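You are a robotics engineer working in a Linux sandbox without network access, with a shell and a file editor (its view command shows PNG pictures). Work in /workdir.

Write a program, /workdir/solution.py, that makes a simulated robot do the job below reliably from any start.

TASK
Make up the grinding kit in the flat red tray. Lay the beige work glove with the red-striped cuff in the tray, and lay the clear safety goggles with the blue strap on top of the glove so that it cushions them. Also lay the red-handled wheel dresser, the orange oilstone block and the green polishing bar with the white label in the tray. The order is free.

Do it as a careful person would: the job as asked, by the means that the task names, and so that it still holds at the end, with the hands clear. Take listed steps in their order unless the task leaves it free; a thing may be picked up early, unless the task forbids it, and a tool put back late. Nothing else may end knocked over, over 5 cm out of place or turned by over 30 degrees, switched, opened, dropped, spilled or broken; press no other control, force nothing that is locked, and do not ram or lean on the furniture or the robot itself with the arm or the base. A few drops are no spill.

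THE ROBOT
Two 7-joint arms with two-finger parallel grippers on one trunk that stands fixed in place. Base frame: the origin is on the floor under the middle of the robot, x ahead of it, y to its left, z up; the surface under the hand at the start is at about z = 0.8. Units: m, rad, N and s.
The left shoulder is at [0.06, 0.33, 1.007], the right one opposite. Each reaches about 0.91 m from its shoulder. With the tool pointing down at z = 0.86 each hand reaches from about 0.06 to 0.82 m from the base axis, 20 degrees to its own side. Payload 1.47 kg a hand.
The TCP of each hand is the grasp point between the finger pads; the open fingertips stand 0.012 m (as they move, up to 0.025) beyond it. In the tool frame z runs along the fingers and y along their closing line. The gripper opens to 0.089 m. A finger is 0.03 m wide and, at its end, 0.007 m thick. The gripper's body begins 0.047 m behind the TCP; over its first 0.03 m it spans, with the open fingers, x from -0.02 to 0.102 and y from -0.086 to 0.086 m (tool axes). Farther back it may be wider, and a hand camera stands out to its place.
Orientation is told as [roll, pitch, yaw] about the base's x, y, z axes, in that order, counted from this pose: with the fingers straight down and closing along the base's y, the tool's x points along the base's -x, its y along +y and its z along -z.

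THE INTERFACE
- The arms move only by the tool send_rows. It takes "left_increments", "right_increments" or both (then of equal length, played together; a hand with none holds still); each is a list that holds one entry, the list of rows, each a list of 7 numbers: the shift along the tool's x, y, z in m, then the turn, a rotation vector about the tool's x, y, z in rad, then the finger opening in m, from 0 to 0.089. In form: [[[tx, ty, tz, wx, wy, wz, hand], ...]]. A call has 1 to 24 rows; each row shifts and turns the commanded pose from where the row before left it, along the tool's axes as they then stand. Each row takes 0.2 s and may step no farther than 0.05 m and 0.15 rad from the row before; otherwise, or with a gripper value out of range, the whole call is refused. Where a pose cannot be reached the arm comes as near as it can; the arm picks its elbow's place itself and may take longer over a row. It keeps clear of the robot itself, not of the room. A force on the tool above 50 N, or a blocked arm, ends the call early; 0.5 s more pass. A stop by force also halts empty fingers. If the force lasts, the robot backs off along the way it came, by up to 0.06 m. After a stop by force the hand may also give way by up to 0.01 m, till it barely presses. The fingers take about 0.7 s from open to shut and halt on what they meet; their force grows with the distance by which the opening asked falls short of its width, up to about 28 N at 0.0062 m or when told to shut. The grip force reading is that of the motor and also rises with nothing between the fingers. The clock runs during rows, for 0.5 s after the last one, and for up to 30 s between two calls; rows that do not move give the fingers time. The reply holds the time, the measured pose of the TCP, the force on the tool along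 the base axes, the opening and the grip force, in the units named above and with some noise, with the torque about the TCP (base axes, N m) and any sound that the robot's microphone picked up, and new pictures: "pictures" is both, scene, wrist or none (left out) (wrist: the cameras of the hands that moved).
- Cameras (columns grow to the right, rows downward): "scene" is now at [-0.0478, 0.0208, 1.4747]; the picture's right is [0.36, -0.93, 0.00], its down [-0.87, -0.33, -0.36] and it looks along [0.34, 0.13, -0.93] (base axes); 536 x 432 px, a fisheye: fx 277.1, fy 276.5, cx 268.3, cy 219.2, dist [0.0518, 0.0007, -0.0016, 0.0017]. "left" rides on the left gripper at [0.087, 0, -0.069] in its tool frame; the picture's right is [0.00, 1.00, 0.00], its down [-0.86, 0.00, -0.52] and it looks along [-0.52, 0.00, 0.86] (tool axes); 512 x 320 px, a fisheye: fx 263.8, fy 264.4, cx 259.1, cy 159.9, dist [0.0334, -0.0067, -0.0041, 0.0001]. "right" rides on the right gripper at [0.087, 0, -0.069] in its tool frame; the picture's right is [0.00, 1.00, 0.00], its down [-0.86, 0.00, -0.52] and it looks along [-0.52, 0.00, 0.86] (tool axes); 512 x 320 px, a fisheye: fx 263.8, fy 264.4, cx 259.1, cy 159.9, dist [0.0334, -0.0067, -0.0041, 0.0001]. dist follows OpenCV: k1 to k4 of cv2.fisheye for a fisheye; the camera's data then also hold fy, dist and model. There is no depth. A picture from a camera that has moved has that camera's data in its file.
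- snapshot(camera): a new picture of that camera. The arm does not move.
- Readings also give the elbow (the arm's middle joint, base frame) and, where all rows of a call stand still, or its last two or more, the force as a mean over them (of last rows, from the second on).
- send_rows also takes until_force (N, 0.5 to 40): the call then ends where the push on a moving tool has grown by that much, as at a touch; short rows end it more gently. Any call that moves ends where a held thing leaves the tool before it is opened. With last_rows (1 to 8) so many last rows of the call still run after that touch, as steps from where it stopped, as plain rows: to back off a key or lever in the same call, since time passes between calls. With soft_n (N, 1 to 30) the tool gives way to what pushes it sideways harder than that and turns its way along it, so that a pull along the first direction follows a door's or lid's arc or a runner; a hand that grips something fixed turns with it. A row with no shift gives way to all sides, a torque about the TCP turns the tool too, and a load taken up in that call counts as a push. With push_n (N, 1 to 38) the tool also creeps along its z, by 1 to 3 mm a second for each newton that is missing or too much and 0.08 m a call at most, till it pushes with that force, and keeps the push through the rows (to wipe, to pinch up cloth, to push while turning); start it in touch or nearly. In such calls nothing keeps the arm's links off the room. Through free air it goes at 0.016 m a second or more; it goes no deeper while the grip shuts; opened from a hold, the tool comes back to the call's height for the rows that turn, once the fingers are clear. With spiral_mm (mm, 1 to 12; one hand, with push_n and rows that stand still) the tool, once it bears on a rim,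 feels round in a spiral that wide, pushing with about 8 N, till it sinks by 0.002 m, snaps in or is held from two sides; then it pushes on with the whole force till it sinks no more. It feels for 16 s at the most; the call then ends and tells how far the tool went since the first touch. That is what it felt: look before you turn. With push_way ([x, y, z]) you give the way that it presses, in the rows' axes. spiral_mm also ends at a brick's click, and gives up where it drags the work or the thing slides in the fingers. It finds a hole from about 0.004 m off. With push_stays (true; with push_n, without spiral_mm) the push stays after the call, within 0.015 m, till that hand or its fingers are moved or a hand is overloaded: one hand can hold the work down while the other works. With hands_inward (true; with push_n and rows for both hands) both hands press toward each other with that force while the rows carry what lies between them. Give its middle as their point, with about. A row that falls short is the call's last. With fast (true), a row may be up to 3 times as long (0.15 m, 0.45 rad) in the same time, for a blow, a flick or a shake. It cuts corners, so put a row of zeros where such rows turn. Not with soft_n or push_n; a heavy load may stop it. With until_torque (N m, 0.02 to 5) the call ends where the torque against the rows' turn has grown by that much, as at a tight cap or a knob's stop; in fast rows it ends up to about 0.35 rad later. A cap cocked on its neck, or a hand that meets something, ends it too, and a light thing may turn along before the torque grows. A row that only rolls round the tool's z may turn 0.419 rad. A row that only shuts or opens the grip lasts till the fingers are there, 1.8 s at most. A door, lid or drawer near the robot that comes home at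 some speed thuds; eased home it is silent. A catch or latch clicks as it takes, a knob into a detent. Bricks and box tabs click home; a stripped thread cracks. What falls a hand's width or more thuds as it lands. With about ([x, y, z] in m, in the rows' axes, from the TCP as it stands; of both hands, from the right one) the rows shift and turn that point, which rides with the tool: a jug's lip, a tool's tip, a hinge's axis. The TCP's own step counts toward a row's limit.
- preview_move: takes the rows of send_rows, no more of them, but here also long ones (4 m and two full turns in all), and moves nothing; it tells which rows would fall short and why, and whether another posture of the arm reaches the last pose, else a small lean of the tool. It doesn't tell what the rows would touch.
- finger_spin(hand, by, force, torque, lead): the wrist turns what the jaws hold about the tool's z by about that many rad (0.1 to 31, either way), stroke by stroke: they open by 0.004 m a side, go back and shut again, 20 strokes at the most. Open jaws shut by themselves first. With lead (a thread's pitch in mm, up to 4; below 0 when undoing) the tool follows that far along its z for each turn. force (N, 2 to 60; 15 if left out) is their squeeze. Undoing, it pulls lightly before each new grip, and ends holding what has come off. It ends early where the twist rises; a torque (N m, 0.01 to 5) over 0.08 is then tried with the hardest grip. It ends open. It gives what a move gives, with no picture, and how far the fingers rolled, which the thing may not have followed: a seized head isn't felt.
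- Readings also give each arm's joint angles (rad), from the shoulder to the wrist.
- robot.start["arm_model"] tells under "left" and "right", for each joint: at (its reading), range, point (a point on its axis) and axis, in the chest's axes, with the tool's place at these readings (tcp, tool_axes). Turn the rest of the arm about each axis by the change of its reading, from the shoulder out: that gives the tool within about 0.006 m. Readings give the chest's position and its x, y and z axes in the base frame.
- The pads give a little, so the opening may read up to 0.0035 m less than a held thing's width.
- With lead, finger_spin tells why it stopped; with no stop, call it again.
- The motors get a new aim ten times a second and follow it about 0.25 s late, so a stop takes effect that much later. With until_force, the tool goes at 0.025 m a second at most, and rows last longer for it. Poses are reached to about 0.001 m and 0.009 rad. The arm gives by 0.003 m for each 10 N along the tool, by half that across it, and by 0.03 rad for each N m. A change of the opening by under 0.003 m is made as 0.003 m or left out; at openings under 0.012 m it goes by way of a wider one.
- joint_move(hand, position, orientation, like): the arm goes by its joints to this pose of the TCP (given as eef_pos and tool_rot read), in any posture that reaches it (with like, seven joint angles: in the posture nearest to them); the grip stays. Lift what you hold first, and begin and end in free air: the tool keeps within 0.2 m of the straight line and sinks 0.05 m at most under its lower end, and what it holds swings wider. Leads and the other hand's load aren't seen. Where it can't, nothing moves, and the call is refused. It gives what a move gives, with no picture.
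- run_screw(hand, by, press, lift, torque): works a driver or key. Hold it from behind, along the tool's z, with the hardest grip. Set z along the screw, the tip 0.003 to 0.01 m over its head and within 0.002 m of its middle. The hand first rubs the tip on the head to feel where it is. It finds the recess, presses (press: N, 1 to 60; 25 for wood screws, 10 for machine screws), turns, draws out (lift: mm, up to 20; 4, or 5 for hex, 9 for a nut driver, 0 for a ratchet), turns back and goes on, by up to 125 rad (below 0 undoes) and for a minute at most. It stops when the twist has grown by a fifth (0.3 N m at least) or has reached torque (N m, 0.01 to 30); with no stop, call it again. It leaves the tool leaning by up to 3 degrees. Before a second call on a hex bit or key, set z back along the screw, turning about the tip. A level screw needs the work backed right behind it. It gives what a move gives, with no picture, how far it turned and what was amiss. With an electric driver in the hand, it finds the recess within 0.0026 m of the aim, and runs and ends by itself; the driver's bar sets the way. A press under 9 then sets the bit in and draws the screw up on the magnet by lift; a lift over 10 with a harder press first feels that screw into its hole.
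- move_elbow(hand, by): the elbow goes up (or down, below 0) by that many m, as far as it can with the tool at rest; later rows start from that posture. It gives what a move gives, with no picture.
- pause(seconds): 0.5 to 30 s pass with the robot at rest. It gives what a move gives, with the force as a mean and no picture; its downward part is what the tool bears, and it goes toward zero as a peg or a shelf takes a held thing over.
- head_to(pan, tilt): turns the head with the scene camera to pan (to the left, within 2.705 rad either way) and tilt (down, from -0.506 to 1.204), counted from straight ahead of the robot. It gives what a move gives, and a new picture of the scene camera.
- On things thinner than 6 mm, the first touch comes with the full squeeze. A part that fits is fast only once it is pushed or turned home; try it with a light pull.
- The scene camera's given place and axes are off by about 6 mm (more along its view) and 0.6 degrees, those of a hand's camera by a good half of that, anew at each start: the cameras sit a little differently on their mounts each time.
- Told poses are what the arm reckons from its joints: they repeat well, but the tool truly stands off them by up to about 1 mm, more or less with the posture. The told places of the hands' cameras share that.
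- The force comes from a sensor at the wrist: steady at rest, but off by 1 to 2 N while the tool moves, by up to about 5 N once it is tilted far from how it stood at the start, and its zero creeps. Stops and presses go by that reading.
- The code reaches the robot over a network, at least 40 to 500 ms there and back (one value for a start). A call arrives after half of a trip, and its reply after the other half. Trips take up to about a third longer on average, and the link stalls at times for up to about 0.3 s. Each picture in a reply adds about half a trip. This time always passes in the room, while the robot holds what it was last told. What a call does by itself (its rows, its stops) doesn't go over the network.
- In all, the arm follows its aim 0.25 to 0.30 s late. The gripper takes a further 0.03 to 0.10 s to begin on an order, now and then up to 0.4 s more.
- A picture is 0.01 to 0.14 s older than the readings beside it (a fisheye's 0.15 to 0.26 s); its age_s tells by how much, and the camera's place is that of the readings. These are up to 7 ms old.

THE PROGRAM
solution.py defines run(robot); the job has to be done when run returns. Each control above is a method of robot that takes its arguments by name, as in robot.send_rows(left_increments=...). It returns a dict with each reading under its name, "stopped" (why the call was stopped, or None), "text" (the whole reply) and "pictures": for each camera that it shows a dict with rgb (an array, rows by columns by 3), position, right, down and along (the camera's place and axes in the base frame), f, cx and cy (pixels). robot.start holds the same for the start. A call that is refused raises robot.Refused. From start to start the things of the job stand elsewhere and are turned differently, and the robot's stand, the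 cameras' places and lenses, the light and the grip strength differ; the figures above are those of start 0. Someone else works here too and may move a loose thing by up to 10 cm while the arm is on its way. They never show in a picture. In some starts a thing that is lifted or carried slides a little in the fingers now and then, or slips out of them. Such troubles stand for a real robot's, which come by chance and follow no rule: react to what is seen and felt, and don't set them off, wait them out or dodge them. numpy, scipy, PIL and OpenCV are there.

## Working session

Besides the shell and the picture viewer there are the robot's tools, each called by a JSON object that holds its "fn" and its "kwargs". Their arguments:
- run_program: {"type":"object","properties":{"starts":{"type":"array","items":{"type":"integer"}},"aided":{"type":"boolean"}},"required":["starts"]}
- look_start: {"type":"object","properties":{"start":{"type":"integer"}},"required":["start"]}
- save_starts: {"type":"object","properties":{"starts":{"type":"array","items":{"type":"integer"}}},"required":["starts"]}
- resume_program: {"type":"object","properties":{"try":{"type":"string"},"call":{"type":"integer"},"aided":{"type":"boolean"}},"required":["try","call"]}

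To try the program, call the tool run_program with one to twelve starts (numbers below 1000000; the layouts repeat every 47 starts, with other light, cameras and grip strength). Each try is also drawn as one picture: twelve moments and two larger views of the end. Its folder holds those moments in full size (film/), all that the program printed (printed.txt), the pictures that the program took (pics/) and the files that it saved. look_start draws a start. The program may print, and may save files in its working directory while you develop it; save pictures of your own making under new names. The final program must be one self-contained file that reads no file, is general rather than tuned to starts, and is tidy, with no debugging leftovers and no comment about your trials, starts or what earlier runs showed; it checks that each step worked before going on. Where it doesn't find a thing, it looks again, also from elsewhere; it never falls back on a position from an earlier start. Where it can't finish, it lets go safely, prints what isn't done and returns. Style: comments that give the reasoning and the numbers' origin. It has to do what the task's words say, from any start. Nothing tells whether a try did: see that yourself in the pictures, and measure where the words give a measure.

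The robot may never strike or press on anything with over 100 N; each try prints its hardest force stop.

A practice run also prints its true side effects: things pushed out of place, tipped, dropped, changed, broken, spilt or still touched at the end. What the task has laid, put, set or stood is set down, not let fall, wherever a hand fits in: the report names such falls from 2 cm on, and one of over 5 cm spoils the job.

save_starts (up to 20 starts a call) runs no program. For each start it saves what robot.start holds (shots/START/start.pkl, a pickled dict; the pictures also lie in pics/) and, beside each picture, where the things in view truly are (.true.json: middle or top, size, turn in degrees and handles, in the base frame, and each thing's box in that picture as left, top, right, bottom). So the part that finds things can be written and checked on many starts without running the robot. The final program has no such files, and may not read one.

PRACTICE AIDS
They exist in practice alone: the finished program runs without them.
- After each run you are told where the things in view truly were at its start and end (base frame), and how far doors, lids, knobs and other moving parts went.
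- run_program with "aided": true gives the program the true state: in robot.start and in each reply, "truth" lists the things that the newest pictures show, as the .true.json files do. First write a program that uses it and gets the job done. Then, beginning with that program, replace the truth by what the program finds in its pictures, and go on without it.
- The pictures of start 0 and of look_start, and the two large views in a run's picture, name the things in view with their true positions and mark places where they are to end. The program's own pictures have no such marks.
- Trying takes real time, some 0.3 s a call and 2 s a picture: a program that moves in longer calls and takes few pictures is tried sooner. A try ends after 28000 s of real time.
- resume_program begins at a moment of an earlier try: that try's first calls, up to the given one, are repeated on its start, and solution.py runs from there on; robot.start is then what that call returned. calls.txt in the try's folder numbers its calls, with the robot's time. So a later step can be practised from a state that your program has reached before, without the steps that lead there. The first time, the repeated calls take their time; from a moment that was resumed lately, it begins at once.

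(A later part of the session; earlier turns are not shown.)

```bash
cd /workdir/dev; cat data.py; cat t17.py; cat src/shim.py; cat build.sh; cat ev.sh; cat x16.py; cat t16.py; ls ../runs | tail -30
```

```text
import pickle,glob,json,numpy as np,sys
sys.path.insert(0,'/workdir/dev')
from cam import project
NM={'red tray':'tray','work gloves':'glove','safety goggles':'goggles','polishing bar':'bar','oilstone':'stone','wheel dresser':'dresser','spindle oil aerosol can':'can'}
def views(pat='*',shots=False):
    out=[]
    for f in sorted(glob.glob('/workdir/runs/%s/view_*.pkl'%pat)):
        if '011_start' in f: continue
        d=pickle.load(open(f,'rb')); d['file']=f[14:-4]; d['run']=f.split('/')[3]; out.append(d)
    if shots:
        for s in range(20):
            st=pickle.load(open('/workdir/shots/%d/start.pkl'%s,'rb'))
            for c,p in st['pictures'].items():
                T={NM[t['name']]:t for t in json.load(open('/workdir/shots/%d/pics/000_%s.true.json'%(s,c)))['things'] if t['name'] in NM}
                out.append(dict(picture=p,camera=c,width=st.get(c+'_width'),truth=T,places={},where='start',readings=st,file='shots/%d/%s'%(s,c),run='shots%d'%s))
    return out
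def own(t,pts):
    a=np.radians(t['yaw']);c,s=np.cos(a),np.sin(a);p=np.asarray(pts,float)
    return np.stack([t['centre'][0]+c*p[:,0]-s*p[:,1],t['centre'][1]+s*p[:,0]+c*p[:,1],t['foot_top_z'][0]+p[:,2]],1)
from ev import *
import glob,pickle
rows=[]
for f in sorted(glob.glob('/workdir/runs/0[23][90]_*/view_*.pkl')):
    if 'scene' in f or '/020_' in f: continue
    d=pickle.load(open(f,'rb'))
    if 'glove' not in d['truth'] or 'approach<put' in d['where'][:13]: continue
    t=d['truth']['glove']; g=d['truth'].get('goggles')
    if g and np.hypot(g['centre'][0]-t['centre'][0],g['centre'][1]-t['centre'][1])<0.12: continue
    P={k:Place(*v[:4]) for k,v in d['places'].items()}
    pic=picture(d); s=pic.fit('glove',Place(*t['centre'][:2],np.radians(t['yaw']),0.8),P)
    if s.doubt<0.008 and s.shown>0.8: rows.append((t['foot_top_z'][1],t['tilt'],s.match,s.shown,f[14:]))
pickle.dump(rows,open('/tmp/gm.pkl','wb'))
flat=[r for r in rows if r[0]<0.832 and r[1]<5]; print(len(flat),np.percentile([r[2] for r in flat],[0,1,5,25,50]).round(2))
for r in sorted(flat,key=lambda r:r[2])[:8]: print('%.3f %d %.2f %.2f %s'%r)
import itertools
for k,g in itertools.groupby([r for r in rows if r not in flat],key=lambda r:(r[4][:11],round(r[0],2),round(r[1],-1))): print(k,[round(float(r[2]),2) for r in g][:10])


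# ---- DEV logging
import pickle, sys, time, io
np.set_printoptions(precision=3, suppress=True, linewidth=200)
_NM={'red tray':'tray','work gloves':'glove','safety goggles':'goggles','polishing bar':'bar','oilstone':'stone','wheel dresser':'dresser','spindle oil aerosol can':'can'}
_truth={}; _n=[0]
def _stack():
    f=sys._getframe(2); out=[]
    while f and f.f_code.co_name!='work' and len(out)<9:
        if f.f_code.co_name not in ('play','follow','call','_call','_w','photograph','<listcomp>'): out.append(f.f_code.co_name)
        f=f.f_back
    return '<'.join(out[:3])
_call0=Job.call
def _call(self,control,**a):
    r=_call0(self,control,**a); _n[0]+=1
    h=a.get('hand') or ('left' if 'left_increments' in a else 'right' if 'right_increments' in a else None)
    if h:
        n=len(a.get(h+'_increments',[[]])[0]); o={k:v for k,v in a.items() if k in('until_force','push_n')}
        print('%3d %6.1f %s %-28s n%-2d %s p %s r %s F %s w %.4f q %s %s'%(_n[0],r['clock'],h[0],_stack(),n,''.join(k[0]+str(v) for k,v in o.items()),r[h+'_eef_pos'],np.round(r[h+'_tool_rot'],2).tolist(),r[h+'_force'],r[h+'_width'],np.round(r[h+'_joint angles'],1).tolist(),('STOP '+r['stopped'][:110]) if r['stopped'] else ''))
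        for t in r.get('truth') or []:
            if t['name']=='work gloves' and 'glove' in _stack() and 'carry' not in _stack(): print('      GLOVE',t['centre'],t['yaw'],t['tilt'],t['foot_top_z'])
        for line in r['text'].split('\n'):
            if any(w in line.lower() for w in ('sound','thud','short','heard')): print('      TEXT',line[:200])
    if r.get('pictures') and control=='snapshot':
        _truth.clear()
        for t in r.get('truth') or []:
            if t['name'] in _NM: _truth[_NM[t['name']]]=t
            elif t['name']=='tray': _truth.setdefault('tray',dict(centre=t['top'],yaw=t['yaw'],foot_top_z=[0.8,0.825],tilt=0))
            else: print('      OTHER',t)
        for c,p in r['pictures'].items():
            if not globals().get('MOCK'): pickle.dump(dict(picture=p,camera=c,width=self.readings.get(c+'_width'),truth=dict(_truth),mount=self.mounts.get(c),places={k:tuple(v) for k,v in self.places.items()},where=_stack(),readings={k:v for k,v in self.readings.items() if k not in('pictures','truth','text')}),open('view_%03d_%s.pkl'%(_n[0],c),'wb'))
            print('%3d %6.1f PICTURE %s %s'%(_n[0],self.readings['clock'],c,_stack()),' '.join('%s(%.3f %.3f %d z%.3f-%.3f t%d)'%(k,*t['centre'][:2],t['yaw'],*t['foot_top_z'],t['tilt']) for k,t in _truth.items()))
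    return r
Job.call=_call
_find0=Picture.find
def _find(self,name,places,*a,**k):
    s=_find0(self,name,places,*a,**k); old=places.get(name)
    if s and (old is None or apart(old,s.place)>0.006 and s.doubt<0.012 or apart(old,s.place)>0.03): print('      SEEN %s %.3f %.3f %.0f z%.3f shown %.2f match %.2f doubt %.0f moved %.0f'%(name,*s.place[:2],np.degrees(s.place.yaw),s.place.z,s.shown,s.match,s.doubt*1e3,apart(old,s.place)*1e3 if old else -1))
    return s
Picture.find=_find
_me0=mount_error
def mount_error(*a):
    m=_me0(*a); print('    MOUNT',(m[:3]*1e3).round(1),np.degrees(m[3:]).round(2)); return m
_plan0=Job.plan
def _plan(self,name,*a,**k):
    t=time.time(); p=_plan0(self,name,*a,**k)
    ang=lambda R:np.round([np.arcsin(np.clip(R[2,0]/np.hypot(R[2,0],R[2,2]),-1,1)),np.arcsin(R[2,1]),heading(R[:,1])+np.pi/2],2)
    if p is None: print('    PLAN',name,'NONE',np.array(self.places[name]))
    else:
        tg=place_on(self.places['glove' if name=='goggles' else 'tray'],p.spot)
        print('    PLAN %s %s %s cost %.1f open %.3f pick %s hold %s at %s spot %s target %.3f %.3f %d (%.1fs)'%(name,np.array(self.places[name]),p.hand,p.cost,p.opening,ang(p.pick[1]),ang(p.hold[1]),p.hold[0],np.array(p.spot)[:3],tg.x,tg.y,np.degrees(tg.yaw),time.time()-t))
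    return p
Job.plan=_plan
_arr0=plan_arranging
def plan_arranging(places,*a):
    t=time.time(); p=_arr0(places,*a); g=places['glove']; tr=places['tray']
    print('    ARRANGE from',to_own(tr,[g.x,g.y,0])[:2],'%.0f'%np.degrees(wrap(g.yaw-tr.yaw)),p and (p.hand,round(p.cost,1),np.array(p.spot)[:3]),'(%.1fs)'%(time.time()-t))
    return p
_free0=plan_freeing
def plan_freeing(name,places,*a):
    t=time.time(); p=_free0(name,places,*a)
    print('    FREE',name,np.array(places[name]),p and (p.hand,round(p.cost,1),np.array(p.spot),p.pick[0]),'(%.1fs)'%(time.time()-t))
    return p
_route0=route
def route(*a,**k):
    w,c=_route0(*a,**k)
    if c>12: print('    ROUTE cost %.1f'%c,a[1][0],'->',a[2][0])
    return w,c
_run0=run
def run(robot):
    # the full log goes to a file; only setbacks are printed
    buf=io.StringIO()
    try:
        with contextlib.redirect_stdout(buf): _run0(robot)
    finally:
        open('log.txt','w').write(buf.getvalue())
        for line in buf.getvalue().split('\n'):
            if line and not line[0] in ' 0123456789': print(line[:330])
cd /workdir/dev/src
case $1 in
 truth) cat a_base.py c_plan.py d_job.py shim.py shim_truth.py $2 > ../../solution.py;;
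 log) cat a_base.py b_see.py c_plan.py d_job.py shim.py $2 > ../../solution.py;;
 final) cat a_base.py b_see.py c_plan.py d_job.py > ../../solution.py;;
esac
python3 -m py_compile ../../solution.py && wc -l ../../solution.py
# ev.sh run : events and truth at each picture, compact
python3 - "$@" <<'P'
import sys,re,glob
name=sys.argv[2] if len(sys.argv)>2 else 'glove'
lo,hi=(int(sys.argv[3]),int(sys.argv[4])) if len(sys.argv)>4 else (0,9999)
n=0;last=None
for l in open(glob.glob('/workdir/runs/'+sys.argv[1]+'/log.txt')[0]):
    m=re.match(r' *(\d+) +([\d.]+) ',l)
    if m: n=int(m.group(1))
    if not lo<=n<=hi: continue
    if 'PICTURE' in l:
        t=' '.join(re.findall(r'(?:%s|tray)\([^)]*\)'%name,l))
        if t!=last: print(n,l.split()[3],t)
        last=t
    elif re.match(r'(DROP|Setback|Not|The)',l) or re.match(r' +(FREE|ARRANGE|PLAN|SEEN) (%s|from)'%name,l): print(n,re.sub(r' +',' ',l.rstrip())[:170])
P

# practice only: let things fall on purpose over the rim or over other things, to test the recovery
_carry0=Job.carry
def _carry(self,name,hand,goal,load):
    rng=self.__dict__.setdefault('rng',np.random.default_rng(int(abs(np.sum(self.robot.start['pictures']['scene']['rgb'].astype(int))))+SEED))
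    n=self.__dict__.setdefault('drops',dict(DROPS))
    if n.get(name,0)>0:
        n[name]-=1
        ob=blocks(self.places,[name]); first=self.pose(hand)
        way,_=route(hand,first,goal,self.width(hand),ob,load,self.area)
        fine=[]
        for a,b in zip([first]+way,way): fine+=list(zip(*between(a,b,np.arange(1,5)/4)))
        at=lambda p:load@rot(UP,heading(p[1][:,0])-heading(first[1][:,0])).T+p[0]
        gaps=np.array([clearance(at(p)*[1,1,0]+BENCH*UP,ob) for p in fine])
        w=np.where(gaps<0.012,1.0,0.03); k=rng.choice(len(fine),p=w/w.sum())
        self.follow(hand,fine[3:k:4]+[fine[k]],step=0.032)
        self.set_fingers(hand,min(WIDEST,self.width(hand)+0.012 if name!='glove' else 0.06)); self.call('pause',seconds=0.5)
        t=[t for t in self.readings.get('truth') or [] if _NM.get(t['name'])==name]
        print('DROP',name,np.round(self.pose(hand)[0],3),t and (t[0]['centre'],t[0]['yaw'],t[0]['tilt'],t[0]['foot_top_z']))
        self.places[name]=Place(*self.pose(hand)[0][:2],0,BENCH)
        raise Setback(f'the {name} was let fall')
    return _carry0(self,name,hand,goal,load)
Job.carry=_carry
SEED=0; DROPS=dict(glove=2,bar=1,stone=1,dresser=1,goggles=1); ATTEMPTS=10
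import sys,time; sys.path.insert(0,'/workdir')
src=''.join(open('/workdir/dev/src/%s.py'%n).read() for n in ('a_base','b_see','c_plan','d_job')); exec(src)
import pickle
np.set_printoptions(precision=3,suppress=True,linewidth=200)
d=pickle.load(open('/workdir/runs/029_start7/view_054_left.pkl','rb'))
P={k:Place(*v) for k,v in d['places'].items()}
area=spanned(P)
g=P['glove']; P['glove']=g._replace(z=perch('glove',g,P)); print(P['glove'])
t=time.time(); p=plan_freeing('glove',P,area); print(p.hand,p.cost,p.spot,p.pick,time.time()-t)
P['glove']=Place(0.62,-0.06,np.pi,0.802)
for pl in [Place(0.6,0.092,0.07,0.8),Place(0.6,0.07,1.3,0.8),Place(0.6,-0.14,1.3,0.802),Place(0.6,-0.205,0.07,0.802)]:
    P['bar']=pl._replace(z=perch('bar',pl,P)); print(P['bar'],[len(best_picks('bar',h,P)) for h in HANDS])
    t=time.time(); p=plan_freeing('bar',P,area); print(p and (p.hand,p.cost,p.spot,p.pick[0]),time.time()-t)
028_start56
028_start57
028_start59
028_start62
028_start7
028_start9
029_start0
029_start1
029_start10
029_start11
029_start2
029_start3
029_start4
029_start5
029_start6
029_start7
029_start8
029_start9
030_start12
030_start13
030_start14
030_start15
030_start16
030_start17
030_start18
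030_start19
030_start48
030_start49
030_start52
030_start55
```

```bash
cd /workdir/dev; cat ev.py | head -50; sed -i "s/d=pickle.load(open(f,'rb'))$/d=pickle.load(open(f,'rb')); d['run']=f.split('\/')[3]/" t17.py; timeout 550 python3 t17.py
```

```text
from data import *
import time,cv2
from scipy.spatial.transform import Rotation
S={}
exec(open('/workdir/dev/src/a_base.py').read()+open('/workdir/dev/src/b_see.py').read(),S)
globals().update({k:v for k,v in S.items() if not k.startswith('__')})
def fingers(d):
    if d['camera']=='scene': return ()
    h=d['camera']; r=d['readings']
    pose=np.array(r[h+'_eef_pos']),Rotation.from_euler('xyz',r[h+'_tool_rot']).as_matrix()@ZERO_TURN
    P=finger_points(d['width'])
    return [carried(P[P[:,1]*s>0],pose) for s in(-1,1)]
AABB={'glove':np.array([(-.120,.077),(.046,.082),(.058,.070),(.110,.057),(.118,.046),(.125,.012),(.128,-.005),(.125,-.03),(.112,-.056),(.10,-.062),(-.118,-.084),(-.135,-.038),(-.135,.03)])}
def aabb(name,pl):
    if name=='glove':
        a=np.degrees(pl.yaw)%90; return to_base(pl,[-np.interp(a,[0,8,17,36,51,66,75,84,90],[-6,-6,-2.5,2,3,-2.9,-4,-8,-6])/1e3,-np.interp(a,[0,8,17,36,51,66,75,84,90],[-7,-6,3.7,2,-4.7,-9,-8,-6,-7])/1e3,0])[:2]
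    elif name in('goggles','dresser'): o=np.vstack([p.points for p in MODEL[name]])
    else: return np.array([pl.x,pl.y])
    if name=='dresser': o=np.array(box(-75,59,11)+box(59,75,18))@np.eye(2,3)/1000
    w=to_base(pl,o)[:,:2]; return (w.min(0)+w.max(0))/2
def tplace(name,t):
    z=t['foot_top_z'][0]; p=Place(*t['centre'][:2],np.radians(t['yaw']+0.7*(name=='glove')),BENCH if z<0.801 else z)
    c=aabb(name,p); return p._replace(x=2*p.x-c[0],y=2*p.y-c[1])
def err(name,pl,t):
    tp=tplace(name,t); dy=wrap(pl.yaw-tp.yaw)
    if name not in LOPSIDED: dy=wrap(2*dy)/2
    if name=='can': dy=0
    return np.array([pl.x-tp.x,pl.y-tp.y]),np.degrees(dy)
def draw(pic,im,name,pl,col=(0,255,255),k=1):
    pts=pic.edges(name,pl,0.002)[0]
    for u,v in pic.pixels(pts): cv2.circle(im,(int(((u+.5)*k-.5)*8),int(((v+.5)*k-.5)*8)),6,col,-1,cv2.LINE_AA,3)
def uniq(V):
    seen=set();out=[]
    for d in V:
        key=(d['run'].split('_')[-1],d['camera'],tuple(np.round(d['picture']['position'],2)),tuple(sorted((k,round(t['centre'][0],2)) for k,t in d['truth'].items())))
        if key not in seen: seen.add(key); out.append(d)
    return out
import os
MOUNTS=pickle.load(open('/workdir/dev/v/mounts.pkl','rb')) if os.path.exists('/workdir/dev/v/mounts.pkl') else {}
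def picture(d): return Picture(d['picture'],d['mount'] if d.get('mount') is not None else MOUNTS.get((d['run'][4:],d['camera'])),fingers(d))
def crop(d,pic,name,pl,R,size=300,rgb=None):
    c=to_base(pl,[0,0,SIZE[name][2]/2]); uv=pic.pixels(c); r=R/np.linalg.norm(c-pic.eye)*d['picture']['f']; k=size/2/r
    im=cv2.warpAffine(np.array(d['picture']['rgb']) if rgb is None else rgb,np.array([[1/k,0,uv[0]-r],[0,1/k,uv[1]-r]]),(size,size),flags=cv2.INTER_CUBIC|cv2.WARP_INVERSE_MAP)
    for part,col in zip(MODEL[name],[(0,255,255),(255,0,255),(255,255,0)]):
        for q in (pic.pixels(pic.silhouette(part,pl)[0])-uv+r)*k: cv2.circle(im,tuple((q*8).astype(int)),8,col,-1,cv2.LINE_AA,3)
    cv2.putText(im,d['file'],(2,12),0,0.4,(255,255,0))
    return im
198 [0.81 0.82 0.88 0.93 0.95]
0.829 0 0.81 0.87 030_start52/view_139_left.pkl
0.829 0 0.82 0.96 030_start12/view_144_right.pkl
0.829 0 0.82 0.82 029_start10/view_108_right.pkl
0.829 0 0.82 0.86 030_start15/view_127_right.pkl
0.829 0 0.82 0.81 030_start52/view_204_right.pkl
0.829 0 0.83 0.84 030_start55/view_120_right.pkl
0.826 0 0.84 1.00 030_start19/view_054_left.pkl
0.826 0 0.85 1.00 030_start19/view_057_left.pkl
('029_start7/', 0.86, 10) [0.66, 0.6, 0.51]
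('029_start7/', 0.86, 20) [0.5, 0.5, 0.49, 0.55, 0.56, 0.67]
('030_start13', 0.92, 60) [0.4, 0.27, 0.42, 0.4, 0.38, 0.36]
('030_start13', 0.88, 30) [0.34, 0.38, 0.34, 0.37, 0.34, 0.47, 0.39, 0.43, 0.43, 0.44]
('030_start13', 0.88, 10) [0.49]
('030_start13', 0.87, 10) [0.48, 0.36]
('030_start14', 0.86, 10) [0.55, 0.56, 0.55]
('030_start16', 0.87, 10) [0.54, 0.55, 0.5, 0.37, 0.29, 0.59, 0.57, 0.36, 0.45, 0.3]
('030_start19', 0.89, 20) [0.24, 0.24, 0.34, 0.27]
('030_start19', 0.85, 0) [0.89, 0.9]
('030_start48', 0.83, 180) [0.53, 0.59, 0.56, 0.57]
('030_start48', 0.87, 180) [0.43, 0.63, 0.64, 0.65]
('030_start48', 0.83, 180) [0.63, 0.62, 0.61, 0.61, 0.6, 0.61, 0.61, 0.61, 0.6, 0.6]
('030_start49', 0.86, 0) [0.84, 0.88, 0.81]
('030_start55', 0.89, 20) [0.33, 0.22, 0.23, 0.43, 0.4]
('030_start55', 0.85, 0) [0.83, 0.82]
```

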